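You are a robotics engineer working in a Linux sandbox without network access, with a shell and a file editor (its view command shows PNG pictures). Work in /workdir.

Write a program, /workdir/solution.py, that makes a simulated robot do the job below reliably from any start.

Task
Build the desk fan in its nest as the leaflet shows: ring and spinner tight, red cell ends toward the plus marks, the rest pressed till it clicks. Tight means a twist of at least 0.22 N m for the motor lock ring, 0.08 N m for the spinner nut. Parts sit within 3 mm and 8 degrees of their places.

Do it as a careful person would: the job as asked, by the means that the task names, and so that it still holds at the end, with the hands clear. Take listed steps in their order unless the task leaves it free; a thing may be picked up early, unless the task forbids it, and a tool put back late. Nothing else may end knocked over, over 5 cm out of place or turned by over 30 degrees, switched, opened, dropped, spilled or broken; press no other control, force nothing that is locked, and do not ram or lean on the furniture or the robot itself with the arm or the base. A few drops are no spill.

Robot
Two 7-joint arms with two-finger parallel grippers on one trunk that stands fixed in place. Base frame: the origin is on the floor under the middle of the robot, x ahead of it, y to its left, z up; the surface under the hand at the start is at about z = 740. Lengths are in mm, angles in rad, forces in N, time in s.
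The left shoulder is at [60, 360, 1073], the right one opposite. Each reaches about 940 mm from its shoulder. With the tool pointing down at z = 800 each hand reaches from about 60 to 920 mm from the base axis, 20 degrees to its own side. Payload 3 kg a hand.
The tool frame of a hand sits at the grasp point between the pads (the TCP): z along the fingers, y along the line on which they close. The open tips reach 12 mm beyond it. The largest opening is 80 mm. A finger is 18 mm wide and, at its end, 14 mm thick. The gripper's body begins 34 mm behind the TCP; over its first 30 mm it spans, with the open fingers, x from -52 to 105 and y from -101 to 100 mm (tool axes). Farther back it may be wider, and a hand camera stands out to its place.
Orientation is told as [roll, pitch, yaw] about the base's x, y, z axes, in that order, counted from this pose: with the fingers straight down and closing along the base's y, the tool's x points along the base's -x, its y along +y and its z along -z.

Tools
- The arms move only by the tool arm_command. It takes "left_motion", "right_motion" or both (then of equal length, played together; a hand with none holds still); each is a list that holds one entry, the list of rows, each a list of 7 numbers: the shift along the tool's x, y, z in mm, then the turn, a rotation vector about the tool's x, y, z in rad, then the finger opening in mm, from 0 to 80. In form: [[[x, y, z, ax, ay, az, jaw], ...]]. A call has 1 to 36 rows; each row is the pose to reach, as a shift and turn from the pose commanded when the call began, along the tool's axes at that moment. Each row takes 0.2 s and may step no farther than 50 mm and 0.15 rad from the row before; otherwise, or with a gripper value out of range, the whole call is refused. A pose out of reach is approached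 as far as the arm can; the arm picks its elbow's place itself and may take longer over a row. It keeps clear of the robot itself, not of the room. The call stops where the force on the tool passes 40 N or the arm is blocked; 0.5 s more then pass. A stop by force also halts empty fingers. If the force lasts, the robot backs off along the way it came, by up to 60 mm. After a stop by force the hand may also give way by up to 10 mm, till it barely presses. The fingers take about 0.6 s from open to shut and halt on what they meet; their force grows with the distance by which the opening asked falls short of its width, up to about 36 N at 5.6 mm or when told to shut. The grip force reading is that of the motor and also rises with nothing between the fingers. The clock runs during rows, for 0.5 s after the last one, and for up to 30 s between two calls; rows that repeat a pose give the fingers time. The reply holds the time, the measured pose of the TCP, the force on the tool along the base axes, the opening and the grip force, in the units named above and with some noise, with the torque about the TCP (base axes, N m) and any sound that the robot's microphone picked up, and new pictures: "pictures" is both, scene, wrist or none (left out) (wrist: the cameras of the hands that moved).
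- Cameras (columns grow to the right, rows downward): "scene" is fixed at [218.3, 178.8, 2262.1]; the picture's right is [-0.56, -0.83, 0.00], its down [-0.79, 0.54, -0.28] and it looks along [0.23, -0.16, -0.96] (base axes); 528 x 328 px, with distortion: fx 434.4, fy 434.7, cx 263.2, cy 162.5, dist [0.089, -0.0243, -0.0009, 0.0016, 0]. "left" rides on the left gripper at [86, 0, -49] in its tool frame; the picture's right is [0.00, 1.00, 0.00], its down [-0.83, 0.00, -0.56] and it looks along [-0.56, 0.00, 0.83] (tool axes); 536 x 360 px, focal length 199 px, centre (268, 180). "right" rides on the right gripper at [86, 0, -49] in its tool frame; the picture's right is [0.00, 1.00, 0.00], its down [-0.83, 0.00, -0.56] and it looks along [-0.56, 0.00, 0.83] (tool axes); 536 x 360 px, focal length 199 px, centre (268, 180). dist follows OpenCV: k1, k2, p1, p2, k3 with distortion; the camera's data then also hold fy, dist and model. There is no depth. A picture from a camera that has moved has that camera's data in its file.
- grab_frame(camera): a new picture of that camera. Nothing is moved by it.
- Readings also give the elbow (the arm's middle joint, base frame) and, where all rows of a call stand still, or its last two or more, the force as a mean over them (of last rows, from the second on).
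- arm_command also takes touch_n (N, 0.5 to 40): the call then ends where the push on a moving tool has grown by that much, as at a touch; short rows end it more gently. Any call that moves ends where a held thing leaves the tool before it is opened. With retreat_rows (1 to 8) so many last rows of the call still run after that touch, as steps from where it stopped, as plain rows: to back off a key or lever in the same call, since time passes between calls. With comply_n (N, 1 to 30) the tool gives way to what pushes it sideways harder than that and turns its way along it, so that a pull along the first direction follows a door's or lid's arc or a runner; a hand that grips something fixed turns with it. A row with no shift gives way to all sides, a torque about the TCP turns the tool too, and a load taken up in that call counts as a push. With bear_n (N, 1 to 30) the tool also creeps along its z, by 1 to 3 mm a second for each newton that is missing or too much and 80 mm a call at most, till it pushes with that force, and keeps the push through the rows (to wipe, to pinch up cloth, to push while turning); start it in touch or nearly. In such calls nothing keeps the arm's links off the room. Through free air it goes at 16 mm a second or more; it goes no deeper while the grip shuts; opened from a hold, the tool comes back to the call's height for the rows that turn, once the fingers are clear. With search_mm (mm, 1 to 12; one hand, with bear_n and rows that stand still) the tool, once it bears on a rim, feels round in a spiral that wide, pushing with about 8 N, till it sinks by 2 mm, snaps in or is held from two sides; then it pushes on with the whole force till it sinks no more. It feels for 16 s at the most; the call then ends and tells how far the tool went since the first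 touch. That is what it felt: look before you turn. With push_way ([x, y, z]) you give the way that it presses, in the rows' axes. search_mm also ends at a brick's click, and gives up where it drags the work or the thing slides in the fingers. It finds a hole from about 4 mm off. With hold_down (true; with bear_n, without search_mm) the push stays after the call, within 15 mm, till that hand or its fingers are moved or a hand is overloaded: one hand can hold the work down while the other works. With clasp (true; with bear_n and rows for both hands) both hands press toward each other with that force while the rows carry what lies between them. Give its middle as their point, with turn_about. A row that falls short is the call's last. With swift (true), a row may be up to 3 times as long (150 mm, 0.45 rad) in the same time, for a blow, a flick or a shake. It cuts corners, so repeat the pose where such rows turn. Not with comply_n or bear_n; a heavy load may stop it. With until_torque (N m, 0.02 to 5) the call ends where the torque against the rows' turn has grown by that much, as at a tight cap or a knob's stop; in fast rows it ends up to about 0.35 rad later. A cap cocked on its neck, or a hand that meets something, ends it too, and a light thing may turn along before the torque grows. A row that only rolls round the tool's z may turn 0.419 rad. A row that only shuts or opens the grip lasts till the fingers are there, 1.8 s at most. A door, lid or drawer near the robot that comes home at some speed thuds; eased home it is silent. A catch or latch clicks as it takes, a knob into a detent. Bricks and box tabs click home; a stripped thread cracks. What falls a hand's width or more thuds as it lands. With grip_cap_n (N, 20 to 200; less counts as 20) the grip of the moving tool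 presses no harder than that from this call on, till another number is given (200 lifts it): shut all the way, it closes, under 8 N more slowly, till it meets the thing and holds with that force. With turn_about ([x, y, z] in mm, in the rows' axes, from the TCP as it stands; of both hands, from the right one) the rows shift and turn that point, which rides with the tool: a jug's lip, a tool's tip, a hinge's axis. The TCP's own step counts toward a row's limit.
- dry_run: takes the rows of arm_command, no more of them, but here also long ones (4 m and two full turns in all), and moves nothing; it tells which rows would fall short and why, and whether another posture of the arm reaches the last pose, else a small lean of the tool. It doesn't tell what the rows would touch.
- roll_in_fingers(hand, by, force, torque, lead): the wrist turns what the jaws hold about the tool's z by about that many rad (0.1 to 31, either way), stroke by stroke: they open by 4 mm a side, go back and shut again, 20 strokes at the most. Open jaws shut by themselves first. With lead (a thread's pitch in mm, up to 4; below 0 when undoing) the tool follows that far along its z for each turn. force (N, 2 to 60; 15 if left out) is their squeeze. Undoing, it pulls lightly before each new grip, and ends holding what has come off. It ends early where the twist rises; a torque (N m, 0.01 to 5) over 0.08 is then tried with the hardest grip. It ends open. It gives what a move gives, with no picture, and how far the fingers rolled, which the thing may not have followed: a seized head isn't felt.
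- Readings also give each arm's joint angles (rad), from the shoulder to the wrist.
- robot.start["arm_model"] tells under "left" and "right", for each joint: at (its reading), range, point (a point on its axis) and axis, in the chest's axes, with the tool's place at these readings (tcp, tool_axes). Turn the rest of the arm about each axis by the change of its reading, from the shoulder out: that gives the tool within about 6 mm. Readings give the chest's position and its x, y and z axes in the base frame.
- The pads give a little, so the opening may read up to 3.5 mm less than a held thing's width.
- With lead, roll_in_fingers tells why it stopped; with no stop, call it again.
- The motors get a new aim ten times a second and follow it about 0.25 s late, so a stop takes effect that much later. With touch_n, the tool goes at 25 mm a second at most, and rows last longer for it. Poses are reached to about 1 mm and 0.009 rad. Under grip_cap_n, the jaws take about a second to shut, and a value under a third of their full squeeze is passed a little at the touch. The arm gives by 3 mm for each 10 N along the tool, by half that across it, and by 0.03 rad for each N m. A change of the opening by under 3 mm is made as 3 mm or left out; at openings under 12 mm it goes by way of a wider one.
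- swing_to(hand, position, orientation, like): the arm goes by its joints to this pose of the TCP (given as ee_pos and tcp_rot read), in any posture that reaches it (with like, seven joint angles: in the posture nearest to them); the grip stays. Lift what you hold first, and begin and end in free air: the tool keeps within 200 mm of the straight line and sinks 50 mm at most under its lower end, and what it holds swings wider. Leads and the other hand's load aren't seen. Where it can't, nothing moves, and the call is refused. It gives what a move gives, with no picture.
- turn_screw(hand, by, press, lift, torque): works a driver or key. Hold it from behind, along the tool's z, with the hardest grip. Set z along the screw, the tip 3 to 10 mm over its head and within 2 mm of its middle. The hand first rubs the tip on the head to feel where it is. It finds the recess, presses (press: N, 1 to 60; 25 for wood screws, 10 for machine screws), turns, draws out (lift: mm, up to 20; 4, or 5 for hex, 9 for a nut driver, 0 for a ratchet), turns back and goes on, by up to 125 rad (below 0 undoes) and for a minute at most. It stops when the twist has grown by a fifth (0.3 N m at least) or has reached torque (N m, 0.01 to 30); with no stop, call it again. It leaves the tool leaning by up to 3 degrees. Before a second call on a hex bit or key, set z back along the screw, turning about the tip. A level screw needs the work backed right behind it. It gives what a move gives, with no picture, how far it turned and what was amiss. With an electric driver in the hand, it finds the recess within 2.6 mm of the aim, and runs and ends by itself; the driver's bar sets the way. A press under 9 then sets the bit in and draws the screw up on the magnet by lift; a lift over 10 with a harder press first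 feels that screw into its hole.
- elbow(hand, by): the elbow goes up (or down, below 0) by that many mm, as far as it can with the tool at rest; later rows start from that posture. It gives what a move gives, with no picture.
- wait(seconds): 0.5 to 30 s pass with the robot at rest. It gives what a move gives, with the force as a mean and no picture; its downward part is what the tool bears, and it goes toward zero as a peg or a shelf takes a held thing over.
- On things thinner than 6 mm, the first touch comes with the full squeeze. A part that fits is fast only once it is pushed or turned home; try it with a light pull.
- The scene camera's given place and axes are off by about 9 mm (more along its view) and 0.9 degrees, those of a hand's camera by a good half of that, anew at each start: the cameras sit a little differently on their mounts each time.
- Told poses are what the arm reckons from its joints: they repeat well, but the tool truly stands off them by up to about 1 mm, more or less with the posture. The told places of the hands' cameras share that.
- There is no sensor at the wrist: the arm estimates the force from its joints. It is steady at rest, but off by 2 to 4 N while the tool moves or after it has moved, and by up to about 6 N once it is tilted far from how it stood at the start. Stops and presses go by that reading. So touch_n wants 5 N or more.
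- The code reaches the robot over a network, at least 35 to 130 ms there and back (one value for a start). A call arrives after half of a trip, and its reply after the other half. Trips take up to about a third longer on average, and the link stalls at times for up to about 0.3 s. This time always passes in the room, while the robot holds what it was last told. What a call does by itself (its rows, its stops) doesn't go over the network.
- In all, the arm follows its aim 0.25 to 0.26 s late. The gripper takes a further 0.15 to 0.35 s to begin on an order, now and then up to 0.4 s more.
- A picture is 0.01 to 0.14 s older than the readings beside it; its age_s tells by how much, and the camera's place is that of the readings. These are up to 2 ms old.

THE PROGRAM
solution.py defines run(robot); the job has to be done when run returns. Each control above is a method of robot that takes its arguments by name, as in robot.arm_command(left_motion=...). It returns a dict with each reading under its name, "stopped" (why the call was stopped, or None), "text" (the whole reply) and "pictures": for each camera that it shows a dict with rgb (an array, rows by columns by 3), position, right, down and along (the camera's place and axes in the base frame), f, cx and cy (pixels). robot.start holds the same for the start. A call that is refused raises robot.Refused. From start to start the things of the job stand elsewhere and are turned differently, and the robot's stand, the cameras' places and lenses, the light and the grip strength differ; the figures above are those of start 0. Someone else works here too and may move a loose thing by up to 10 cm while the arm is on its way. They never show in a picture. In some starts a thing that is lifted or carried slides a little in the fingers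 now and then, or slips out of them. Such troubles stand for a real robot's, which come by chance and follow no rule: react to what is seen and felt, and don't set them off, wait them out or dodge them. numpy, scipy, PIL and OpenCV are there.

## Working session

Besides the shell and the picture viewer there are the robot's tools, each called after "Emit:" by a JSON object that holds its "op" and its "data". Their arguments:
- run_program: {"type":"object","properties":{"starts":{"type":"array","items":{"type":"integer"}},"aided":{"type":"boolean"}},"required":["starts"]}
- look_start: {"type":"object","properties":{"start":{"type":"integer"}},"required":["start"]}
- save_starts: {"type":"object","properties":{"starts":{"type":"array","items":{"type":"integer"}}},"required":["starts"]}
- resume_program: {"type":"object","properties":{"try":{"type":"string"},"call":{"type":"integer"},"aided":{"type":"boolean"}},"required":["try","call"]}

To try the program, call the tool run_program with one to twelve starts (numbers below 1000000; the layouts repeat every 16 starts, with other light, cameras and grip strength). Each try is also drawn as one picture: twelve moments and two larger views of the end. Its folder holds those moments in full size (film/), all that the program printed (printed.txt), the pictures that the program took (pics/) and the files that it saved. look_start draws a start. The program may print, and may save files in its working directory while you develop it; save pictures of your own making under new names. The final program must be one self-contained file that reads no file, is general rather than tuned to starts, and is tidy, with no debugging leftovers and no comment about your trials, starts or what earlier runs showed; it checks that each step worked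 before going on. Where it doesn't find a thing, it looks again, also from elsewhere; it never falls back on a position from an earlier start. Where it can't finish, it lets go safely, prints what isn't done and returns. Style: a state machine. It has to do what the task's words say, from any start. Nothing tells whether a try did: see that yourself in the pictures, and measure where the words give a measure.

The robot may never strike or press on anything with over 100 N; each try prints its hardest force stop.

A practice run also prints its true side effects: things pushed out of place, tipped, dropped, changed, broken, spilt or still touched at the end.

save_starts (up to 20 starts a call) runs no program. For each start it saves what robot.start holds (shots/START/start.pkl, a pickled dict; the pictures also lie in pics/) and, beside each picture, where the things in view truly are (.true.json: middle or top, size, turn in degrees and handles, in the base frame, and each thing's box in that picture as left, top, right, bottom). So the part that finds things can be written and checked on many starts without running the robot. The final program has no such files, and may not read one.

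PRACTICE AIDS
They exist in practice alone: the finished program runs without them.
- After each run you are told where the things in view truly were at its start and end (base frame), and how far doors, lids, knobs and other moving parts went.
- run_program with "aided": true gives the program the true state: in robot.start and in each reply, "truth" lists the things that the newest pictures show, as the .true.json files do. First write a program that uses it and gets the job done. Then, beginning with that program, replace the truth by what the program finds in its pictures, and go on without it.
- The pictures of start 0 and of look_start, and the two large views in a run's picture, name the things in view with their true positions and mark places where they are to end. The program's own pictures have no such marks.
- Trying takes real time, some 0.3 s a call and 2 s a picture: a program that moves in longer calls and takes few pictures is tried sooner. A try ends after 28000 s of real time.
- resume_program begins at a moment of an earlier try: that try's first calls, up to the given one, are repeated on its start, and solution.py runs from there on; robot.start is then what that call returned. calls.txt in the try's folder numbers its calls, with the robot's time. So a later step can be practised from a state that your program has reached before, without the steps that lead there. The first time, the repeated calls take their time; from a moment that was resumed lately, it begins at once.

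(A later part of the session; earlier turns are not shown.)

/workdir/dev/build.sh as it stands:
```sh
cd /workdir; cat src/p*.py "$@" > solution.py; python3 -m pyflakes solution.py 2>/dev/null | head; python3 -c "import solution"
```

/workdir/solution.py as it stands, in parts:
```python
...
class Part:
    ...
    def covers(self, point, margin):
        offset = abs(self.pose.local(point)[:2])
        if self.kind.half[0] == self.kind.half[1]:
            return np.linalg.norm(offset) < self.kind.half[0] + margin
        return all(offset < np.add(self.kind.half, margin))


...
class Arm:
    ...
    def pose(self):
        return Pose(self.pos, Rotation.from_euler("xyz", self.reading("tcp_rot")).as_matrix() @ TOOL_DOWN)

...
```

```bash
cd /workdir; cat src/p6_view.py src/p7_find.py src/p8_table.py
```

```text
# ---------------------------------------------------------------------------------------------
# Pictures
# ---------------------------------------------------------------------------------------------

def sample(image, pixels):
    """The image's values at these pixels; beyond its border they repeat."""
    flat = np.asarray(pixels, np.float32).reshape(-1, pixels.shape[-2], 2)
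    values = cv2.remap(image, flat, None, cv2.INTER_LINEAR, borderMode=cv2.BORDER_REPLICATE)
    return values.reshape(pixels.shape[:-1] + image.shape[2:])


def blur(image, sigma):
    return cv2.GaussianBlur(image, (0, 0), sigma)


def summit(values, index):
    """Where, to a fraction of a step, a row of values peaks beside this index."""
    if not 0 < index < len(values) - 1:
        return float(index)
    before, top, after = values[index - 1:index + 2]
    return index + float(np.clip(0.5 * (before - after) / min(before - 2 * top + after, -1e-9), -0.5, 0.5))


class View:
    """A picture from a hand's camera."""

    def __init__(self, arm):
        picture = arm.link.reply["pictures"][arm.side]
        self.arm, self.tool, self.opening = arm, arm.pose, arm.opening
        self.rgb = picture["rgb"].astype(np.float32)
        self.focal, self.centre = picture["f"], np.array([picture["cx"], picture["cy"]])
        axes = np.column_stack([picture[name] for name in ("right", "down", "along")])
        self.told = Pose(np.array(picture["position"], float), Rotation.from_matrix(axes).as_matrix())
        self.open = self.unmasked()
        self.masks = {}

    @property
    def camera(self):
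        return self.told.then(self.arm.mount)

    def project(self, points, camera=None):
        local = (camera or self.camera).local(points)
        return self.centre + self.focal * local[..., :2] / np.maximum(local[..., 2:], 1)

    def cast(self, pixels, z):
        """The points at this height that the pixels show."""
        camera = self.camera
        rays = np.insert((np.asarray(pixels) - self.centre) / self.focal, 2, 1, axis=-1) @ camera.rot.T
        return camera.pos + rays * (z - camera.pos[2]) / np.minimum(rays[..., 2:], -1e-3)

    def unmasked(self):
        """The pixels that the hand's own fingers leave free."""
        mask = np.zeros(self.rgb.shape[:2], np.uint8)
        mask[2:-10, 2:-2] = 1
        for piece, side in product(FINGER_PIECES, (1, -1)):
            corners = self.project(self.tool.point((piece + [0, self.opening / 2, 0]) * [1, side, 1]))
            cv2.fillConvexPoly(mask, cv2.convexHull(np.clip(corners, -2000, 2000).astype(np.int32)), 0)
        return mask

    def shows(self, pixels):
        column, row = np.moveaxis(np.rint(np.clip(pixels, 0, np.array(self.open.shape[::-1]) - 1)).astype(int), -1, 0)
        return self.open[row, column] > 0

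    @cached_property
    def tones(self):
        """Each pixel in the terms of Colour."""
        smooth = blur(self.rgb, 0.7) / self.arm.white
        logs = np.log(smooth + 4)
        red, blue = logs[..., 0] - logs[..., 1], logs[..., 2] - logs[..., 1]
        table = smooth[(red < -0.35) & (blue < -0.14) & (self.open > 0), 1]
        return red, blue, smooth.max(axis=2) / (np.median(table) if len(table) > 500 else 85)

    def mask(self, colours):
        """1 for the pixels that have one of these colours."""
        if colours not in self.masks:
            self.masks[colours] = np.any([
                np.all([(low <= tone) & (tone < high) for tone, (low, high) in zip(self.tones, colour.value)], axis=0)
                for colour in colours], axis=0).astype(np.float32)
        return self.masks[colours]

    def field(self, patch):
        """An image that is higher by about 1 inside the patch than outside."""
        return self.mask(patch.colours) if patch.colours else 4 * self.channels["dark"]

    @cached_property
    def channels(self):
        """Redness, yellowness and darkness, for finding the fan's marks."""
        red, green, blue = np.log(np.moveaxis(self.rgb, -1, 0) + 12)
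        return {"red": red - green, "yellow": (red + green) / 2 - blue, "dark": -(red + green) / 2}


FINGER_PIECES = (np.vstack([lattice((-10, 10), (0, 16), 13), lattice((-10, 10), (0, 19), -12)]),
                 np.vstack([lattice((-11, 11), (7, 19), -8), lattice((-13, 13), (12, 31), -24),
                            lattice((-14, 14), (10, 31), -40)]))


# ---------------------------------------------------------------------------------------------
# The fan's marks
# ---------------------------------------------------------------------------------------------

@dataclass(frozen=True)
class Mark:
    """Paint or metal that lies flat in the fan's body."""
    point: tuple
    channel: str
    bars: tuple             # the half sizes of the rectangles that it is made of, and their offset in y

    def template(self, grain, reach=9):
        x, y = np.mgrid[-reach:reach + grain / 2:grain, -reach:reach + grain / 2:grain]
        cover = [np.clip((a - abs(x)) / grain + 0.5, 0, 1) * np.clip((b - abs(y - at)) / grain + 0.5, 0, 1)
                 for a, b, at in self.bars]
        return blur(np.max(cover, axis=0).astype(np.float32), 0.6 / grain)


PLUS_MARKS = tuple(Mark((FOOT, y, 8.8), "red", ((5.5, 1.2, 0), (1.2, 5.5, 0))) for y in (-73, 45))
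MINUS_MARKS = tuple(Mark((FOOT, y, 8.8), "dark", ((5.5, 1.2, 0),)) for y in (-45, 73))
PADS = Mark((0, 0, 8.8), "yellow", ((2.5, 2, -6), (2.5, 2, 6)))
MARKS = (*PLUS_MARKS, *MINUS_MARKS, PADS)


def spot_mark(view, fan, mark, within):
    """The pixel at which a mark shows within so many mm of its place, and how well it matches."""
    grain, reach = 0.4, 9.2
    steps = np.arange(-round((reach + within) / grain), round((reach + within) / grain) + 1) * grain
    pixels = view.project(fan.point(mark.point + lattice(steps, steps, 0)))
    flat = sample(view.channels[mark.channel], pixels.reshape(len(steps), len(steps), 2))
    match = cv2.matchTemplate(flat, mark.template(grain, reach), cv2.TM_CCOEFF_NORMED)
    row, column = np.unravel_index(match.argmax(), match.shape)
    shift = np.array([summit(match[:, column], row), summit(match[row], column)]) - (len(match) - 1) / 2
    found = mark.point + np.r_[shift * grain, 0]
    whole = view.shows(view.project(fan.point(found + lattice((-7, 0, 7), (-7, 0, 7), 0)))).all()
    return view.project(fan.point(found)), match.max() * whole


def find_fan(view):
    """The body's rough pose, from two plus marks that have their minus marks beside them, or None."""
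    first, second = (np.array(mark.point) for mark in PLUS_MARKS)
    red = blur(view.channels["red"], 1.3) - blur(view.channels["red"], 4)
    pale = blur(view.rgb.min(axis=2), 5) > 1.6 * np.median(view.rgb.min(axis=2))
    peaks = (red == ndimage.maximum_filter(red, 9)) & (red > 0.03) & pale & (view.open > 0)
    best, best_match = None, 0.5
    for a, b in permutations(view.cast(np.argwhere(peaks)[:, ::-1], TABLE + first[2]), 2):
        if abs(apart(a, b) - apart(first, second)) < 8 and apart(a, view.camera.pos) < 300:
            rot = spin(np.arctan2(a[0] - b[0], b[1] - a[1]))
            fan = Pose((a + b - rot @ (first + second)) / 2, rot)
            match = min(spot_mark(view, fan, mark, 3)[1] for mark in PLUS_MARKS + MINUS_MARKS)
            if match > best_match:
                best, best_match = fan, match
    return best


def measure_marks(views, fan, marks, within, calibrate=False):
    """The body's pose from its marks, or None; it may also find how the camera sits on its mount."""
    sightings = [(view, mark, pixel) for view, mark in product(views, marks)
                 for pixel, match in [spot_mark(view, fan, mark, within)] if match > 0.7]
    if len(sightings) < (8 if calibrate else 2):
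        return None
    arm = views[0].arm

    def unpack(values):
        mount = Pose(values[3:6], Rotation.from_rotvec(values[6:] / 500).as_matrix()) if calibrate else arm.mount
        return Pose(fan.pos + [values[0], values[1], 0], spin(values[2] / 200) @ fan.rot), mount

    def misses(values):
        body, mount = unpack(values)
        gaps = [view.project(body.point(mark.point), view.told.then(mount)) - pixel for view, mark, pixel in sightings]
        return np.r_[np.ravel(gaps), values / (40 if calibrate else 3)]

    result = least_squares(misses, np.zeros(9 if calibrate else 3), loss="soft_l1", f_scale=0.5)
    if np.median(abs(result.fun)) > 1.0:
        return None
    body, arm.mount = unpack(result.x)
    return body


def white_of(views, fan):
    """The tint in which a camera shows the grey nest plate."""
    shades = []
    for view in views:
        pixels = view.project(fan.point(lattice(np.arange(-84, 50, 6), (-108, -100, -92, 92, 100, 108), 6)))
        shades += list(sample(view.rgb, pixels)[view.shows(pixels)])
    shades = np.array([shade for shade in shades if shade.max() < 245]) + 1
    return np.median(shades / shades[:, 1:2], axis=0).astype(np.float32)



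# ---------------------------------------------------------------------------------------------
# Finding parts
# ---------------------------------------------------------------------------------------------

def in_front(view, corners, near=30.0):
    """The corners of a convex shape, cut off where it comes too near the camera's plane."""
    depths = view.camera.local(corners)[:, 2] - near
    far = depths >= 0
    share = (depths[far, None] / (depths[far, None] - depths[~far]))[..., None]
    cuts = corners[far, None] * (1 - share) + corners[~far] * share
    return np.vstack([corners[far], cuts.reshape(-1, 3)])


def outline(view, patch, pose):
    """Points along a patch's outline, their pixels and outward normals, as far as the view shows them."""
    corners = pose.point(patch.corners)
    sight = view.camera.pos - corners.mean(axis=0)
    turned_away = patch.facing is not None and pose.rot @ patch.facing @ sight < 0.3 * np.linalg.norm(sight)
    corners = in_front(view, corners)
    if turned_away or len(corners) < 3:
        return np.zeros((0, 3)), np.zeros((0, 2)), np.zeros((0, 2))
    pixels = view.project(corners)
    hull = cv2.convexHull(pixels.astype(np.float32), returnPoints=False).ravel()
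    hull = np.r_[hull, hull[0]]
    sides = np.diff(pixels[hull], axis=0)
    lengths = np.linalg.norm(sides, axis=1) + 1e-9
    ends = np.r_[0, np.cumsum(lengths)]
    count = int(np.clip(ends[-1] / 2.5, 10, 160))
    stops = (np.arange(count) + 0.5) * ends[-1] / count
    side = np.searchsorted(ends, stops) - 1
    share = ((stops - ends[side]) / lengths[side])[:, None]
    points = corners[hull[side]] * (1 - share) + corners[hull[side + 1]] * share
    normals = sides[side, ::-1] * [1, -1] / lengths[side, None]
    pixels = view.project(points)
    shown = view.shows(pixels + 2 * normals) & view.shows(pixels - 2 * normals)
    return points[shown], pixels[shown], normals[shown]


def likeness(views, kind, pose):
    """For each patch in view, from 0 to 1, how well the pictures agree with it."""
    scores = []
    for patch in kind.looks:
        edges, fills = [], []
        for view in views:
            _, pixels, normals = outline(view, patch, pose)
            if len(pixels):
                field = view.field(patch)
                middle = view.project(pose.point(patch.corners.mean(axis=0)))
                size = np.linalg.norm(pixels - middle, axis=1, keepdims=True)
                inside = sample(field, pixels - np.minimum(0.6 * size, 2.0) * normals)
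                outside = sample(field, pixels + np.clip(0.13 * size, 2.5, 4.0) * normals)
                edges += list(np.clip(inside - outside, 0, 1) if patch.edged else np.ones(len(pixels)))
                within = np.vstack([middle + share * (pixels - middle) for share in (0.45, 0.75)])
                fills += list(sample(field, within)[view.shows(within)])
        if len(edges) >= 6:
            scores.append(np.mean(edges) * (np.mean(fills) if patch.filled and fills else 1))
        else:
            scores.append(np.nan)
    return np.array(scores)


def edge_offsets(view, patch, pixels, normals, within):
    """How far along each normal the patch's edge is seen, and whether it is."""
    steps = np.arange(-within - 2.0, within + 2.1, 0.5)
    rays = pixels[:, None] + steps[:, None] * normals[:, None]
    shades, field = sample(view.rgb, rays), sample(view.field(patch), rays)
    slope = np.linalg.norm(shades[:, 5:-3] - shades[:, 3:-5], axis=2)
    inside, outside = field[:, :-8], field[:, 8:]
    agrees = np.clip(inside - (0.4 if patch.colours and within < 5 else 1) * outside, 0, 1) * view.shows(rays[:, 4:-4])
    best = np.argmax(np.sqrt(slope) * agrees * np.exp(-(steps[4:-4] / within) ** 2 / 2), axis=1)
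    offsets = np.array([summit(row, index) for row, index in zip(slope, best)]) / 2 - within
    return offsets, agrees[np.arange(len(best)), best] > 0.5


def align(views, kind, pose, ways=np.eye(3)[:2], axes=UP[None]):
    """The pose, shifted along `ways` and turned about `axes`, that lays the outlines on the edges seen."""
    for within in (7, 4, 2.5, 2.5):
        rates, offsets = [], []
        for view, patch in product(views, [patch for patch in kind.looks if patch.edged]):
            points, pixels, normals = outline(view, patch, pose)
            if len(points):
                offset, seen = edge_offsets(view, patch, pixels, normals, within)
                motions = [*ways, *(np.cross(axis, points - pose.pos) / 50 for axis in axes)]
                rate = [((view.project(points + motion) - pixels) * normals).sum(axis=1) for motion in motions]
                rates += list(np.transpose(rate)[seen])
                offsets += list(offset[seen])
        if len(offsets) < 6:
            break
        rates, offsets, change = np.array(rates), np.array(offsets), np.zeros(len(ways) + len(axes))
        for scale in (within, within / 2, 0.7, 0.7):
            weighted = rates.T / (1 + ((offsets - rates @ change) / scale) ** 2)
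            change = np.linalg.solve(weighted @ rates + 0.1 * np.eye(len(change)), weighted @ offsets)
        pose = pose.turned(change[len(ways):] @ axes / 50, pose.pos)
        pose = Pose(pose.pos + change[:len(ways)] @ ways, pose.rot)
    return pose


def swung(view, kind, pose):
    """The pose of a long part that may have swung about the line between the pads, or None."""
    axes = view.tool.rot.T
    poses = [pose.turned(angle * axes[1], view.tool.pos) for angle in np.arange(-0.24, 0.24, 0.012)]
    pose = align([view], kind, max(poses, key=lambda pose: np.nansum(likeness([view], kind, pose))), axes, axes[1:])
    return pose if all(likeness([view], kind, pose) > 0.4) else None


def measure_by_part(views, fan, step):
    """The body's pose from a part that sits in it, or None; a cell has play along its length."""
    place = place_of(step, fan)
    pose = align(views, step.kind, place, place.rot.T[1:2] if step.kind is CELL else np.eye(3)[:2])
    return Pose(fan.pos + pose.pos - place.pos, fan.rot) if likeness(views, step.kind, pose)[0] > 0.4 else None


def overhead(views, field, points):
    """A field of the pictures as it would be seen from above at these points; steep views count most."""
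    total, weight = np.zeros((2, *points.shape[:2]), np.float32)
    for view in views:
        pixels = view.project(points)
        sight = view.camera.pos - points
        steep = (sight[..., 2] ** 2 / (sight ** 2).sum(axis=2)) ** 3 * view.shows(pixels)
        total += steep * sample(field(view), pixels)
        weight += steep
    return total / (weight + 1e-4)


def stencil(corners):
    """Two filters: the mean inside this outline, and the mean in a band round it."""
    size = int(np.linalg.norm(corners[:, :2], axis=1).max() / CELL_SIZE) + 6
    blob = np.zeros((2 * size + 1, 2 * size + 1), np.uint8)
    cv2.fillConvexPoly(blob, cv2.convexHull(np.rint(corners[:, 1::-1] / CELL_SIZE + size).astype(np.int32)), 1)
    gap = ndimage.distance_transform_edt(blob == 0)
    band = (gap > 1.5) & (gap < 4)
    return np.float32(blob / blob.sum()), np.float32(band / band.sum())


def candidates(views, kind, grid, ground, allowed):
    """Points of a grid at which a part of this kind may stand, with bare ground round it."""
    key = kind.looks[0]
    flat = overhead(views, lambda view: view.field(key), grid + key.corners[:, 2].mean() * UP)
    answers = []
    for yaw in np.arange(16) * PI / 16 if abs(kind.half[0] - kind.half[1]) > 5 else [0]:
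        blob, band = stencil(key.corners @ spin(yaw).T)
        answers.append(cv2.filter2D(flat, -1, blob - band) * np.minimum(2 * cv2.filter2D(ground, -1, band), 1))
    answer = blur(np.max(answers, axis=0), 0.8)
    peaks = (answer == ndimage.maximum_filter(answer, 9)) & (answer > 0.2) & allowed
    return grid[peaks][np.argsort(-answer[peaks])[:10]]


def examine(views, kind, point):
    """The part of this kind that best fits the pictures near a point."""
    poses = [Pose(point, spin(yaw)) for yaw in np.arange(0, kind.symmetry or 0.01, min(PI / 18, 4 / kind.radius))]
    pose = max(poses, key=lambda pose: np.nansum(likeness(views, kind, pose)))
    pose = align(views, kind, pose, axes=UP[None] * (kind.symmetry > 0))
    scores = likeness(views, kind, pose)
    key = scores[0] * np.nanprod([score for patch, score in zip(kind.looks[1:], scores[1:]) if not patch.edged])
    # Any shaded side looks half like the hole of a lying part, so only a clear one counts.
    details = [score ** 3 / 2 if kind.fallen == 1 and not patch.colours else score - 0.25
               for patch, score in zip(kind.looks[1:], scores[1:]) if patch.edged]
    return Part(kind, pose, float(key - (0.4 if kind.fallen else 0.25) + np.nansum(details)) if key > 0.35 else 0.0)


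def best_match(views, kinds, near):
    """The part that close pictures show about this point, or None."""
    starts = near + np.array([(0, 0, 0), (5, 0, 0), (-5, 0, 0), (0, 5, 0), (0, -5, 0)])
    part = max((examine(views, kind, start) for kind in kinds for start in starts), key=lambda part: part.evidence)
    return part if part.evidence > 0.1 else None


def find_parts(views, kinds, grid, allowed=True):
    """The parts that the pictures show on a grid; of two that would overlap, the likelier counts."""
    def nearest(kind, point):
        showing = [view for view in views if len(outline(view, kind.looks[0], Pose(point, np.eye(3)))[0]) >= 6]
        return sorted(showing, key=lambda view: np.linalg.norm(view.camera.pos - point))[:3]

    ground = overhead(views, lambda view: view.mask((GREEN,)), grid)
    guesses = [examine(nearest(kind, point), kind, point)
               for kind in kinds for point in candidates(views, kind, grid, ground, allowed)]
    parts = []
    for guess in sorted(guesses, key=lambda part: -part.evidence):
        if guess.evidence > 0.25 and not any(part.covers(guess.pose.pos, 5) or guess.covers(part.pose.pos, 5)
                                          for part in parts):
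            parts.append(guess)
    return parts


# ---------------------------------------------------------------------------------------------
# The table
# ---------------------------------------------------------------------------------------------

FLAT_THING, CARTON, LEAFLET, LEAFLET_SLOPE = 14.0, 118.0, 270.0, 1.45


def bare_cells(views):
    """The map's cells in which some picture shows the table's own top."""
    bare = np.zeros(MAP_SHAPE, bool)
    for view in views:
        pixels = view.project(GRID)
        bare |= (sample(view.mask((GREEN,)), pixels) > 0.5) & view.shows(pixels)
    return bare


def table_top(bare):
    """The rectangle round the largest bare stretch."""
    labels, count = ndimage.label(ndimage.binary_opening(bare, iterations=3))
    if not count:
        raise Setback("the table is not to be seen")
    largest = np.argwhere(labels == 1 + np.bincount(labels.ravel())[1:].argmax())
    corners = cv2.boxPoints(cv2.minAreaRect(largest[:, ::-1].astype(np.int32)))
    return cv2.fillConvexPoly(np.zeros(MAP_SHAPE, np.uint8), corners.astype(np.int32), 1) > 0


def large_things(views, unknown):
    """The height of each cell under the things at the table's back: a brown carton and the leaning leaflet."""
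    labels, _ = ndimage.label(ndimage.binary_opening(unknown, iterations=7))
    large = (labels > 0) & (np.bincount(labels.ravel())[labels] * CELL_SIZE ** 2 > 12000)
    large = ndimage.maximum_filter(ndimage.binary_dilation(large, iterations=7, mask=unknown), 5)
    brown = blur(overhead(views, lambda view: view.mask((GOLD, ORANGE)), GRID) * large, 8) > 0.15
    ramp = np.minimum(5 + LEAFLET_SLOPE * CELL_SIZE * np.cumsum(large, axis=0), LEAFLET)
    return large * np.where(brown, CARTON, ramp)


def map_table(views, fan, done, kinds):
    """The loose parts, the clutter, and the cells on which a part may be set down."""
    def clear_of(parts, margin):
        gaps = Terrain(Clutter(), fan, done, parts).gaps(GRID[::2, ::2].reshape(-1, 3)).min(axis=1)
        return (gaps > margin).reshape(GRID[::2, ::2].shape[:2]).repeat(2, axis=0).repeat(2, axis=1)

    bare = bare_cells(views)
    top = table_top(bare)
    inner = ndimage.binary_erosion(top, iterations=3)
    parts = find_parts(views, [kind for kind in kinds if kind.radius > 55], GRID, inner & clear_of([], 2))
    heights = large_things(views, inner & ~bare & clear_of(parts, 15))
    parts += find_parts(views, [kind for kind in kinds if kind.radius <= 55], GRID,
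                        inner & clear_of(parts, 2) & (heights == 0))
    flat = ndimage.binary_opening(inner & ~bare & clear_of(parts, 12), iterations=4)
    return parts, Clutter(np.maximum(heights, FLAT_THING * flat)), ndimage.binary_erosion(top, iterations=16)
```

```bash
cd /workdir; python3 - <<'E'
import re
s=open('src/p7_find.py').read()
a="""        if guess.evidence > 0.25 and not any(part.covers(guess.pose.pos, 5) or guess.covers(part.pose.pos, 5)
                                          for part in parts):
"""
b="""        overlaps = any(part.covers(guess.pose.pos, 5) or guess.covers(part.pose.pos, 5) for part in parts)
        if guess.evidence > 0.25 and not overlaps:
"""
assert a in s
open('src/p7_find.py','w').write(s.replace(a,b))
s=open('src/p6_view.py').read()
open('src/p6_view.py','w').write(s.rstrip('\n')+'\n\n\n')
E
sh dev/build.sh; python3 - <<'E'
import ast,re,collections
src=open('/workdir/solution.py').read()
t=ast.parse(src)
defs=set()
for n in ast.walk(t):
    if isinstance(n,(ast.FunctionDef,ast.ClassDef)): defs.add(n.name)
    if isinstance(n,ast.Name) and isinstance(n.ctx,ast.Store): defs.add(n.id)
    if isinstance(n,ast.Attribute) and isinstance(n.ctx,ast.Store): defs.add(n.attr)
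    if isinstance(n,ast.alias): defs.add(n.asname or n.name)
    if isinstance(n,ast.arg): defs.add(n.arg)
loads=collections.Counter()
for n in ast.walk(t):
    if isinstance(n,ast.Name) and isinstance(n.ctx,ast.Load): loads[n.id]+=1
    if isinstance(n,ast.Attribute) and isinstance(n.ctx,ast.Load): loads[n.attr]+=1
print('never loaded:',sorted(d for d in defs if not loads[d]))
# unused locals / args per function
for f in ast.walk(t):
    if isinstance(f,ast.FunctionDef):
        st={n.id for n in ast.walk(f) if isinstance(n,ast.Name) and isinstance(n.ctx,ast.Store)}|{a.arg for a in f.args.args}
        ld={n.id for n in ast.walk(f) if isinstance(n,ast.Name) and isinstance(n.ctx,ast.Load)}
        u=st-ld-{'_','self'}
        if u: print(f.name,u)
print('long',[i+1 for i,l in enumerate(src.split('\n')) if len(l)>120])
print('triple blanks',[src[:m.start()].count('\n') for m in re.finditer(r'\n\n\n\n',src)])
print([l for l in src.split('\n') if re.search(r'open\(|pickle|truth|debug|trial|TODO|import time|imwrite',l)])
print(len(src.split('\n')))
E
grep -n "print(" solution.py
```

```text
never loaded: ['_', '__init__', 'approach', 'choose', 'inspect', 'locate', 'measure', 'recover', 'screw', 'survey', 'take_out']
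long []
triple blanks []
[]
1674
1296:                print(f"{self.step.kind.name}: {setback}")
1610:        print(f"{step.kind.name}: pressed, but", f"it stands {high:.0f} mm high" if clicked else "no click was heard")
1667:                print(setback)
1669:        print("Not done: " + ", ".join(missing) if missing else "The fan is built.")
```

Emit:
{"op": "run_program", "data": {"starts": [200,201,202,203,204,205,206,207,208,209,210,211], "aided": false}}

```text
start 200: the program ran to its end; ended at 1110 s after 464 calls; force stops 0; side effects: none; picture: runs/034_start200/film.png
truly, at the start (base frame, mm): fan motor middle [429.0, -135.0, 769.0], turned 79.0 degrees; fan propeller middle [741.0, -111.0, 750.0], turned -29.0 degrees; front guard middle [709.0, 360.0, 763.0], turned -92.0 degrees; speed board middle [559.0, -40.0, 756.0], turned -59.0 degrees; motor lock ring middle [434.0, 69.0, 750.0], turned 60.0 degrees; spinner nut middle [448.0, -208.0, 747.0], turned -68.0 degrees; centre cap middle [421.0, 356.0, 745.0], turned 147.0 degrees; retaining cap middle [487.0, 474.0, 746.0], turned -13.0 degrees; retaining cap middle [554.0, 280.0, 746.0], turned 178.0 degrees; retaining cap middle [518.0, 427.0, 746.0], turned -177.0 degrees; retaining cap middle [406.0, 444.0, 746.0], turned -60.0 degrees; battery cell middle [603.0, -353.0, 749.0], turned -37.0 degrees; battery cell middle [754.0, -313.0, 749.0], turned -62.0 degrees; foot cover middle [651.0, 497.0, 750.0], turned -2.0 degrees; speed knob middle [481.0, 264.0, 748.0], turned 29.0 degrees; desk fan body middle [598.0, 130.0, 773.0], turned -90.0 degrees
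truly, at the end (base frame, mm): fan propeller middle [639.0, 129.0, 788.0], turned -13.0 degrees; front guard middle [636.0, 130.0, 809.0], turned -90.0 degrees; speed board middle [512.0, 130.0, 771.0], turned -90.0 degrees; motor lock ring middle [636.0, 130.0, 766.0], turned 32.0 degrees; retaining cap middle [574.0, 192.0, 797.0], turned -42.0 degrees; retaining cap middle [697.0, 192.0, 797.0], turned 148.0 degrees; foot cover middle [512.0, 130.0, 766.0], turned -90.0 degrees; speed knob middle [512.0, 130.0, 784.0], turned 87.0 degrees
motor lock ring: it is not where it was seen
The fan is built.

start 201: the program ran to its end; ended at 1039 s after 433 calls; force stops 0; side effects: none; picture: runs/034_start201/film.png
truly, at the start (base frame, mm): fan motor middle [425.0, 284.0, 769.0], turned 172.0 degrees; fan propeller middle [609.0, -114.0, 750.0], turned -72.0 degrees; front guard middle [614.0, 356.0, 763.0], turned 180.0 degrees; speed board middle [629.0, -283.0, 756.0], turned 70.0 degrees; motor lock ring middle [452.0, -113.0, 750.0], turned 51.0 degrees; spinner nut middle [301.0, -192.0, 747.0], turned 172.0 degrees; centre cap middle [330.0, 214.0, 745.0], turned 79.0 degrees; retaining cap middle [363.0, 432.0, 746.0], turned -15.0 degrees; retaining cap middle [412.0, -20.0, 746.0], turned -159.0 degrees; retaining cap middle [422.0, 413.0, 746.0], turned -41.0 degrees; retaining cap middle [473.0, 302.0, 746.0], turned 162.0 degrees; battery cell middle [655.0, 13.0, 749.0], turned -101.0 degrees; battery cell middle [383.0, -312.0, 749.0], turned 172.0 degrees; foot cover middle [499.0, 494.0, 750.0], turned 169.0 degrees; speed knob middle [344.0, 328.0, 748.0], turned 35.0 degrees; desk fan body middle [498.0, 130.0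, 773.0], turned -90.0 degrees
truly, at the end (base frame, mm): fan propeller middle [536.0, 128.0, 788.0], turned -57.0 degrees; front guard middle [535.0, 130.0, 809.0], turned 180.0 degrees; speed board middle [411.0, 131.0, 771.0], turned 90.0 degrees; motor lock ring middle [535.0, 130.0, 766.0], turned 48.0 degrees; retaining cap middle [473.0, 69.0, 797.0], turned -165.0 degrees; foot cover middle [411.0, 130.0, 766.0], turned 90.0 degrees
The fan is built.

start 202: the program ran to its end; ended at 1104 s after 451 calls; force stops 0; side effects: none; picture: runs/034_start202/film.png
truly, at the start (base frame, mm): fan motor middle [418.0, -44.0, 769.0], turned -61.0 degrees; fan propeller middle [767.0, -171.0, 750.0], turned 170.0 degrees; front guard middle [692.0, 234.0, 763.0], turned 96.0 degrees; speed board middle [472.0, -133.0, 756.0], turned -3.0 degrees; motor lock ring middle [415.0, 69.0, 750.0], turned 27.0 degrees; spinner nut middle [566.0, -229.0, 747.0], turned 154.0 degrees; centre cap middle [398.0, 185.0, 745.0], turned -4.0 degrees; retaining cap middle [451.0, 390.0, 746.0], turned -26.0 degrees; retaining cap middle [382.0, 7.0, 746.0], turned -119.0 degrees; retaining cap middle [495.0, -193.0, 746.0], turned -51.0 degrees; retaining cap middle [544.0, 253.0, 746.0], turned 17.0 degrees; battery cell middle [786.0, -350.0, 749.0], turned -60.0 degrees; battery cell middle [420.0, -310.0, 749.0], turned 46.0 degrees; foot cover middle [648.0, 386.0, 750.0], turned 9.0 degrees; speed knob middle [651.0, 495.0, 748.0], turned 52.0 degrees; desk fan body middle [598.0, 30.0, 773.0], turned -90.0 degrees
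truly, at the end (base frame, mm): fan propeller middle [632.0, 28.0, 788.0], turned -177.0 degrees; front guard middle [635.0, 28.0, 809.0], turned 90.0 degrees; retaining cap middle [573.0, -32.0, 797.0], turned -72.0 degrees; retaining cap middle [696.0, -33.0, 797.0], turned -36.0 degrees; retaining cap middle [697.0, 90.0, 798.0], turned 3.0 degrees; foot cover middle [511.0, 29.0, 766.0], turned -90.0 degrees; speed knob middle [512.0, 29.0, 784.0], turned 6.0 degrees; desk fan cell holder middle [565.0, -315.0, 745.0], turned -90.0 degrees
The fan is built.

start 203: the program ran to its end; ended at 1102 s after 451 calls; force stops 0; side effects: none; picture: runs/034_start203/film.png
truly, at the start (base frame, mm): fan motor middle [693.0, -275.0, 769.0], turned -31.0 degrees; fan propeller middle [862.0, -260.0, 750.0], turned 117.0 degrees; front guard middle [663.0, 295.0, 763.0], turned -84.0 degrees; speed board middle [705.0, -140.0, 756.0], turned -93.0 degrees; motor lock ring middle [541.0, -203.0, 750.0], turned 149.0 degrees; spinner nut middle [463.0, -85.0, 747.0], turned 142.0 degrees; centre cap middle [683.0, 488.0, 745.0], turned -108.0 degrees; retaining cap middle [445.0, -31.0, 746.0], turned 16.0 degrees; retaining cap middle [517.0, 193.0, 746.0], turned -125.0 degrees; retaining cap middle [467.0, 225.0, 746.0], turned 17.0 degrees; retaining cap middle [817.0, 80.0, 746.0], turned -135.0 degrees; battery cell middle [619.0, -206.0, 749.0], turned 105.0 degrees; battery cell middle [509.0, -301.0, 749.0], turned 56.0 degrees; foot cover middle [531.0, 366.0, 750.0], turned -90.0 degrees; speed knob middle [450.0, 86.0, 748.0], turned -135.0 degrees; desk fan cell holder middle [615.0, -315.0, 745.0], turned -90.0 degrees
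truly, at the end (base frame, mm): fan propeller middle [683.0, 29.0, 788.0], turned 177.0 degrees; front guard middle [686.0, 30.0, 809.0], turned -90.0 degrees; speed board middle [562.0, 29.0, 771.0], turned -90.0 degrees; motor lock ring middle [686.0, 30.0, 766.0], turned 141.0 degrees; spinner nut middle [686.0, 30.0, 806.0], turned 144.0 degrees; centre cap middle [686.0, 30.0, 832.0], turned -153.0 degrees; retaining cap middle [747.0, -32.0, 797.0], turned 1.0 degrees; retaining cap middle [624.0, 91.0, 797.0], turned -124.0 degrees; retaining cap middle [624.0, -32.0, 797.0], turned 5.0 degrees; retaining cap middle [747.0, 91.0, 797.0], turned -90.0 degrees; foot cover middle [562.0, 30.0, 766.0], turned -90.0 degrees; speed knob middle [562.0, 29.0, 784.0], turned -136.0 degrees; desk fan cell holder middle [615.0, -315.0, 745.0], turned -90.0 degrees
The fan is built.

start 204: the program ran to its end; ended at 1049 s after 424 calls; force stops 0; side effects: none; picture: runs/034_start204/film.png
truly, at the start (base frame, mm): fan motor middle [373.0, 239.0, 769.0], turned 147.0 degrees; fan propeller middle [643.0, -38.0, 750.0], turned -77.0 degrees; front guard middle [646.0, 389.0, 763.0], turned 7.0 degrees; speed board middle [375.0, -157.0, 756.0], turned 81.0 degrees; motor lock ring middle [474.0, -290.0, 750.0], turned 48.0 degrees; spinner nut middle [411.0, 25.0, 747.0], turned 1.0 degrees; centre cap middle [467.0, 424.0, 745.0], turned -80.0 degrees; retaining cap middle [468.0, 615.0, 746.0], turned -166.0 degrees; retaining cap middle [361.0, 123.0, 746.0], turned 68.0 degrees; retaining cap middle [360.0, 8.0, 746.0], turned 40.0 degrees; retaining cap middle [453.0, 562.0, 746.0], turned -43.0 degrees; battery cell middle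 [475.0, -4.0, 749.0], turned -49.0 degrees; battery cell middle [449.0, -82.0, 749.0], turned 150.0 degrees; foot cover middle [632.0, 552.0, 750.0], turned 160.0 degrees; speed knob middle [458.0, 349.0, 748.0], turned 134.0 degrees; desk fan cell holder middle [515.0, -165.0, 745.0], turned -90.0 degrees
truly, at the end (base frame, mm): fan propeller middle [587.0, 176.0, 788.0], turned -62.0 degrees; front guard middle [585.0, 178.0, 809.0], turned 0.0 degrees; motor lock ring middle [585.0, 179.0, 766.0], turned 63.0 degrees; centre cap middle [585.0, 178.0, 832.0], turned -111.0 degrees; retaining cap middle [523.0, 118.0, 797.0], turned 134.0 degrees; retaining cap middle [647.0, 240.0, 797.0], turned 98.0 degrees; retaining cap middle [524.0, 241.0, 797.0], turned -88.0 degrees; foot cover middle [461.0, 179.0, 766.0], turned 90.0 degrees; speed knob middle [461.0, 179.0, 784.0], turned 118.0 degrees
The fan is built.

start 205: the program ran to its end; ended at 1145 s after 482 calls; force stops 0; side effects: none; picture: runs/034_start205/film.png
truly, at the start (base frame, mm): fan motor middle [527.0, 28.0, 769.0], turned 44.0 degrees; fan propeller middle [755.0, -139.0, 750.0], turned -79.0 degrees; front guard middle [807.0, 325.0, 763.0], turned -3.0 degrees; speed board middle [864.0, -186.0, 756.0], turned -102.0 degrees; motor lock ring middle [768.0, -360.0, 750.0], turned -18.0 degrees; spinner nut middle [587.0, -174.0, 747.0], turned -104.0 degrees; centre cap middle [562.0, 358.0, 745.0], turned -10.0 degrees; retaining cap middle [655.0, -108.0, 746.0], turned 60.0 degrees; retaining cap middle [677.0, 288.0, 746.0], turned 110.0 degrees; retaining cap middle [620.0, -76.0, 746.0], turned 178.0 degrees; retaining cap middle [583.0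, 228.0, 746.0], turned 175.0 degrees; battery cell middle [556.0, -345.0, 749.0], turned -97.0 degrees; battery cell middle [816.0, -272.0, 749.0], turned 93.0 degrees; foot cover middle [792.0, 501.0, 750.0], turned -150.0 degrees; speed knob middle [521.0, 156.0, 748.0], turned -105.0 degrees; desk fan cell holder middle [665.0, -265.0, 745.0], turned -90.0 degrees
truly, at the end (base frame, mm): fan propeller middle [737.0, 77.0, 788.0], turned -64.0 degrees; front guard middle [736.0, 79.0, 809.0], turned 0.0 degrees; speed board middle [612.0, 80.0, 771.0], turned -90.0 degrees; centre cap middle [736.0, 79.0, 832.0], turned -25.0 degrees; retaining cap middle [797.0, 18.0, 797.0], turned 45.0 degrees; retaining cap middle [797.0, 141.0, 797.0], turned 97.0 degrees; retaining cap middle [674.0, 18.0, 798.0], turned -167.0 degrees; retaining cap middle [674.0, 142.0, 797.0], turned 172.0 degrees; foot cover middle [612.0, 80.0, 766.0], turned -90.0 degrees; speed knob middle [612.0, 80.0, 784.0], turned -105.0 degrees
motor lock ring: it is not where it was seen
The fan is built.

start 206: the program ran to its end; ended at 540 s after 198 calls; force stops 0; side effects: none; picture: runs/034_start206/film.png
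truly, at the start (base frame, mm): fan motor middle [724.0, -381.0, 769.0], turned 32.0 degrees; fan propeller middle [847.0, -213.0, 750.0], turned 84.0 degrees; front guard middle [731.0, 274.0, 763.0], turned -179.0 degrees; speed board middle [521.0, -292.0, 756.0], turned -118.0 degrees; motor lock ring middle [453.0, -64.0, 750.0], turned 118.0 degrees; spinner nut middle [595.0, -123.0, 747.0], turned 159.0 degrees; centre cap middle [553.0, 203.0, 745.0], turned 62.0 degrees; retaining cap middle [836.0, 5.0, 746.0], turned -174.0 degrees; retaining cap middle [547.0, 263.0, 746.0], turned 37.0 degrees; retaining cap middle [490.0, 2.0, 746.0], turned -17.0 degrees; retaining cap middle [459.0, 111.0, 746.0], turned 40.0 degrees; battery cell middle [511.0, -149.0, 749.0], turned -44.0 degrees; battery cell middle [801.0, -341.0, 749.0], turned -62.0 degrees; foot cover middle [596.0, 451.0, 750.0], turned -40.0 degrees; speed knob middle [492.0, 234.0, 748.0], turned -118.0 degrees; desk fan body middle [648.0, 30.0, 773.0], turned -90.0 degrees
truly, at the end (base frame, mm): fan motor middle [685.0, 30.0, 778.0], turned 90.0 degrees; fan propeller middle [704.0, -32.0, 796.0], turned 121.0 degrees; front guard middle [731.0, 274.0, 763.0], turned -179.0 degrees; speed board middle [521.0, -292.0, 756.0], turned -118.0 degrees; motor lock ring middle [685.0, 30.0, 766.0], turned 95.0 degrees; spinner nut middle [595.0, -123.0, 747.0], turned 159.0 degrees; centre cap middle [553.0, 203.0, 745.0], turned 62.0 degrees; retaining cap middle [836.0, 5.0, 746.0], turned -174.0 degrees; retaining cap middle [547.0, 263.0, 746.0], turned 37.0 degrees; retaining cap middle [490.0, 2.0, 746.0], turned -17.0 degrees; retaining cap middle [459.0, 111.0, 746.0], turned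 40.0 degrees; battery cell middle [511.0, -149.0, 749.0], turned -44.0 degrees; battery cell middle [801.0, -341.0, 749.0], turned -62.0 degrees; foot cover middle [596.0, 451.0, 750.0], turned -40.0 degrees; speed knob middle [492.0, 234.0, 748.0], turned -118.0 degrees; desk fan cell holder middle [615.0, -315.0, 745.0], turned -90.0 degrees
fan propeller: the part slipped out of the fingers
fan propeller: it is nowhere to be seen
fan propeller: it is nowhere to be seen
fan propeller: it is nowhere to be seen
fan propeller: it is nowhere to be seen
fan propeller: it is nowhere to be seen
fan propeller: it is nowhere to be seen
Not done: fan propeller, spinner nut, front guard, retaining cap, retaining cap, retaining cap, retaining cap, centre cap, battery cell, battery cell, speed board, foot cover, speed knob

start 207: the program ran to its end; ended at 1040 s after 434 calls; force stops 0; side effects: none; picture: runs/034_start207/film.png
truly, at the start (base frame, mm): fan motor middle [487.0, 119.0, 769.0], turned -81.0 degrees; fan propeller middle [576.0, -185.0, 750.0], turned 70.0 degrees; front guard middle [695.0, 255.0, 763.0], turned -87.0 degrees; speed board middle [846.0, -180.0, 756.0], turned 118.0 degrees; motor lock ring middle [781.0, -291.0, 750.0], turned 0.0 degrees; spinner nut middle [480.0, -396.0, 747.0], turned 20.0 degrees; centre cap middle [560.0, 309.0, 745.0], turned -58.0 degrees; retaining cap middle [831.0, 194.0, 746.0], turned -146.0 degrees; retaining cap middle [483.0, -39.0, 746.0], turned -172.0 degrees; retaining cap middle [499.0, 256.0, 746.0], turned -167.0 degrees; retaining cap middle [461.0, 235.0, 746.0], turned -61.0 degrees; battery cell middle [491.0, -308.0, 749.0], turned 157.0 degrees; battery cell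 middle [545.0, -403.0, 749.0], turned -123.0 degrees; foot cover middle [707.0, 454.0, 750.0], turned -24.0 degrees; speed knob middle [573.0, 181.0, 748.0], turned 80.0 degrees; desk fan cell holder middle [615.0, -315.0, 745.0], turned -90.0 degrees
truly, at the end (base frame, mm): fan propeller middle [685.0, 32.0, 788.0], turned 86.0 degrees; front guard middle [686.0, 29.0, 809.0], turned -90.0 degrees; speed board middle [562.0, 30.0, 771.0], turned 90.0 degrees; motor lock ring middle [686.0, 29.0, 766.0], turned -38.0 degrees; retaining cap middle [747.0, -32.0, 797.0], turned 172.0 degrees; retaining cap middle [624.0, -32.0, 797.0], turned -77.0 degrees; foot cover middle [562.0, 29.0, 766.0], turned -90.0 degrees; desk fan cell holder middle [615.0, -315.0, 745.0], turned -90.0 degrees
The fan is built.

start 208: the program ran to its end; ended at 1126 s after 464 calls; force stops 0; side effects: none; picture: runs/034_start208/film.png
truly, at the start (base frame, mm): fan motor middle [481.0, -200.0, 769.0], turned -37.0 degrees; fan propeller middle [781.0, -308.0, 750.0], turned -28.0 degrees; front guard middle [743.0, 258.0, 763.0], turned -1.0 degrees; speed board middle [515.0, -441.0, 756.0], turned -13.0 degrees; motor lock ring middle [473.0, 69.0, 750.0], turned 131.0 degrees; spinner nut middle [549.0, -358.0, 747.0], turned 152.0 degrees; centre cap middle [477.0, 180.0, 745.0], turned -65.0 degrees; retaining cap middle [511.0, -25.0, 746.0], turned -92.0 degrees; retaining cap middle [586.0, 197.0, 746.0], turned 98.0 degrees; retaining cap middle [637.0, -156.0, 746.0], turned -41.0 degrees; retaining cap middle [569.0, 269.0, 746.0], turned -85.0 degrees; battery cell middle [685.0, -173.0, 749.0], turned -89.0 degrees; battery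 cell middle [452.0, -63.0, 749.0], turned -47.0 degrees; foot cover middle [628.0, 484.0, 750.0], turned -102.0 degrees; speed knob middle [625.0, 308.0, 748.0], turned -134.0 degrees; desk fan cell holder middle [615.0, -315.0, 745.0], turned -90.0 degrees
truly, at the end (base frame, mm): fan propeller middle [688.0, 30.0, 788.0], turned 2.0 degrees; front guard middle [686.0, 29.0, 809.0], turned 0.0 degrees; motor lock ring middle [686.0, 30.0, 766.0], turned 64.0 degrees; spinner nut middle [685.0, 30.0, 806.0], turned 156.0 degrees; centre cap middle [686.0, 29.0, 832.0], turned -65.0 degrees; retaining cap middle [624.0, 91.0, 797.0], turned -154.0 degrees; retaining cap middle [747.0, 91.0, 797.0], turned 98.0 degrees; retaining cap middle [747.0, -32.0, 797.0], turned -39.0 degrees; retaining cap middle [624.0, -32.0, 797.0], turned -116.0 degrees; foot cover middle [562.0, 30.0, 766.0], turned -90.0 degrees; speed knob middle [562.0, 29.0, 784.0], turned -164.0 degrees; desk fan cell holder middle [615.0, -315.0, 745.0], turned -90.0 degrees
foot cover: it has caught on something and swung in the fingers
The fan is built.

start 209: the program ran to its end; ended at 1079 s after 433 calls; force stops 0; side effects: none; picture: runs/034_start209/film.png
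truly, at the start (base frame, mm): fan motor middle [772.0, 66.0, 769.0], turned -24.0 degrees; fan propeller middle [690.0, -89.0, 750.0], turned -167.0 degrees; front guard middle [715.0, 393.0, 763.0], turned 18.0 degrees; speed board middle [465.0, -181.0, 756.0], turned -74.0 degrees; motor lock ring middle [811.0, -125.0, 750.0], turned -109.0 degrees; spinner nut middle [518.0, -119.0, 747.0], turned -62.0 degrees; centre cap middle [543.0, 615.0, 745.0], turned -66.0 degrees; retaining cap middle [568.0, 464.0, 746.0], turned 109.0 degrees; retaining cap middle [421.0, 207.0, 746.0], turned -1.0 degrees; retaining cap middle [495.0, 424.0, 746.0], turned -135.0 degrees; retaining cap middle [421.0, 13.0, 746.0], turned 161.0 degrees; battery cell middle [652.0, -275.0, 749.0], turned -104.0 degrees; battery cell middle [525.0, -26.0, 749.0], turned -19.0 degrees; foot cover middle [477.0, 527.0, 750.0], turned -174.0 degrees; speed knob middle [409.0, 373.0, 748.0], turned 116.0 degrees; desk fan body middle [598.0, 130.0, 773.0], turned -90.0 degrees
truly, at the end (base frame, mm): fan propeller middle [633.0, 128.0, 788.0], turned -151.0 degrees; front guard middle [636.0, 130.0, 809.0], turned 0.0 degrees; centre cap middle [636.0, 130.0, 832.0], turned -111.0 degrees; retaining cap middle [697.0, 68.0, 797.0], turned 173.0 degrees; foot cover middle [512.0, 130.0, 766.0], turned 90.0 degrees; speed knob middle [512.0, 129.0, 784.0], turned 87.0 degrees
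The fan is built.

start 210: the program ran to its end; ended at 1016 s after 423 calls; force stops 0; side effects: none; picture: runs/034_start210/film.png
truly, at the start (base frame, mm): fan motor middle [493.0, -249.0, 769.0], turned -58.0 degrees; fan propeller middle [731.0, -146.0, 750.0], turned -19.0 degrees; front guard middle [638.0, 311.0, 763.0], turned -83.0 degrees; speed board middle [759.0, -305.0, 756.0], turned -28.0 degrees; motor lock ring middle [498.0, -128.0, 750.0], turned 37.0 degrees; spinner nut middle [420.0, -102.0, 747.0], turned 152.0 degrees; centre cap middle [418.0, 392.0, 745.0], turned 155.0 degrees; retaining cap middle [457.0, 317.0, 746.0], turned 174.0 degrees; retaining cap middle [748.0, 294.0, 746.0], turned 164.0 degrees; retaining cap middle [619.0, -89.0, 746.0], turned 26.0 degrees; retaining cap middle [518.0, 231.0, 746.0], turned -104.0 degrees; battery cell middle [483.0, -394.0, 749.0], turned -30.0 degrees; battery cell middle [439.0, -299.0, 749.0], turned -82.0 degrees; foot cover middle [632.0, 519.0, 750.0], turned -111.0 degrees; speed knob middle [512.0, 284.0, 748.0], turned -72.0 degrees; desk fan cell holder middle [565.0, -265.0, 745.0], turned -90.0 degrees
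truly, at the end (base frame, mm): fan propeller middle [638.0, 79.0, 788.0], turned -4.0 degrees; front guard middle [636.0, 79.0, 809.0], turned -90.0 degrees; motor lock ring middle [636.0, 79.0, 766.0], turned 33.0 degrees; retaining cap middle [697.0, 18.0, 797.0], turned 26.0 degrees; retaining cap middle [574.0, 141.0, 797.0], turned -104.0 degrees; foot cover middle [512.0, 79.0, 766.0], turned -90.0 degrees; speed knob middle [512.0, 79.0, 784.0], turned -88.0 degrees
The fan is built.

start 211: the program ran to its end; ended at 1240 s after 521 calls; force stops 0; side effects: none; picture: runs/034_start211/film.png
truly, at the start (base frame, mm): fan motor middle [584.0, -191.0, 769.0], turned 47.0 degrees; fan propeller middle [854.0, -238.0, 750.0], turned -10.0 degrees; front guard middle [781.0, 219.0, 763.0], turned 85.0 degrees; speed board middle [892.0, -356.0, 756.0], turned 59.0 degrees; motor lock ring middle [505.0, -222.0, 750.0], turned 90.0 degrees; spinner nut middle [734.0, -415.0, 747.0], turned -26.0 degrees; centre cap middle [589.0, 182.0, 745.0], turned 112.0 degrees; retaining cap middle [651.0, 210.0, 746.0], turned -37.0 degrees; retaining cap middle [855.0, 99.0, 746.0], turned 172.0 degrees; retaining cap middle [513.0, 173.0, 746.0], turned -36.0 degrees; retaining cap middle [509.0, 25.0, 746.0], turned -150.0 degrees; battery cell middle [522.0, -132.0, 749.0], turned 61.0 degrees; battery cell middle [604.0, -290.0, 749.0], turned -92.0 degrees; foot cover middle [757.0, 446.0, 750.0], turned -73.0 degrees; speed knob middle [544.0, 235.0, 748.0], turned 44.0 degrees; desk fan cell holder middle [665.0, -365.0, 745.0], turned -90.0 degrees
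truly, at the end (base frame, mm): fan propeller middle [738.0, -19.0, 788.0], turned 19.0 degrees; front guard middle [736.0, -20.0, 809.0], turned 90.0 degrees; motor lock ring middle [736.0, -20.0, 766.0], turned 82.0 degrees; spinner nut middle [736.0, -20.0, 806.0], turned 5.0 degrees; centre cap middle [736.0, -20.0, 832.0], turned 105.0 degrees; retaining cap middle [674.0, 41.0, 797.0], turned -52.0 degrees; retaining cap middle [797.0, 41.0, 797.0], turned 158.0 degrees; retaining cap middle [674.0, -82.0, 797.0], turned -52.0 degrees; retaining cap middle [797.0, -82.0, 797.0], turned -166.0 degrees; foot cover middle [612.0, -20.0, 766.0], turned -90.0 degrees; speed knob middle [612.0, -20.0, 784.0], turned 29.0 degrees
centre cap: it is not where it was seen
battery cell: the part slipped out of the fingers
The fan is built.
```

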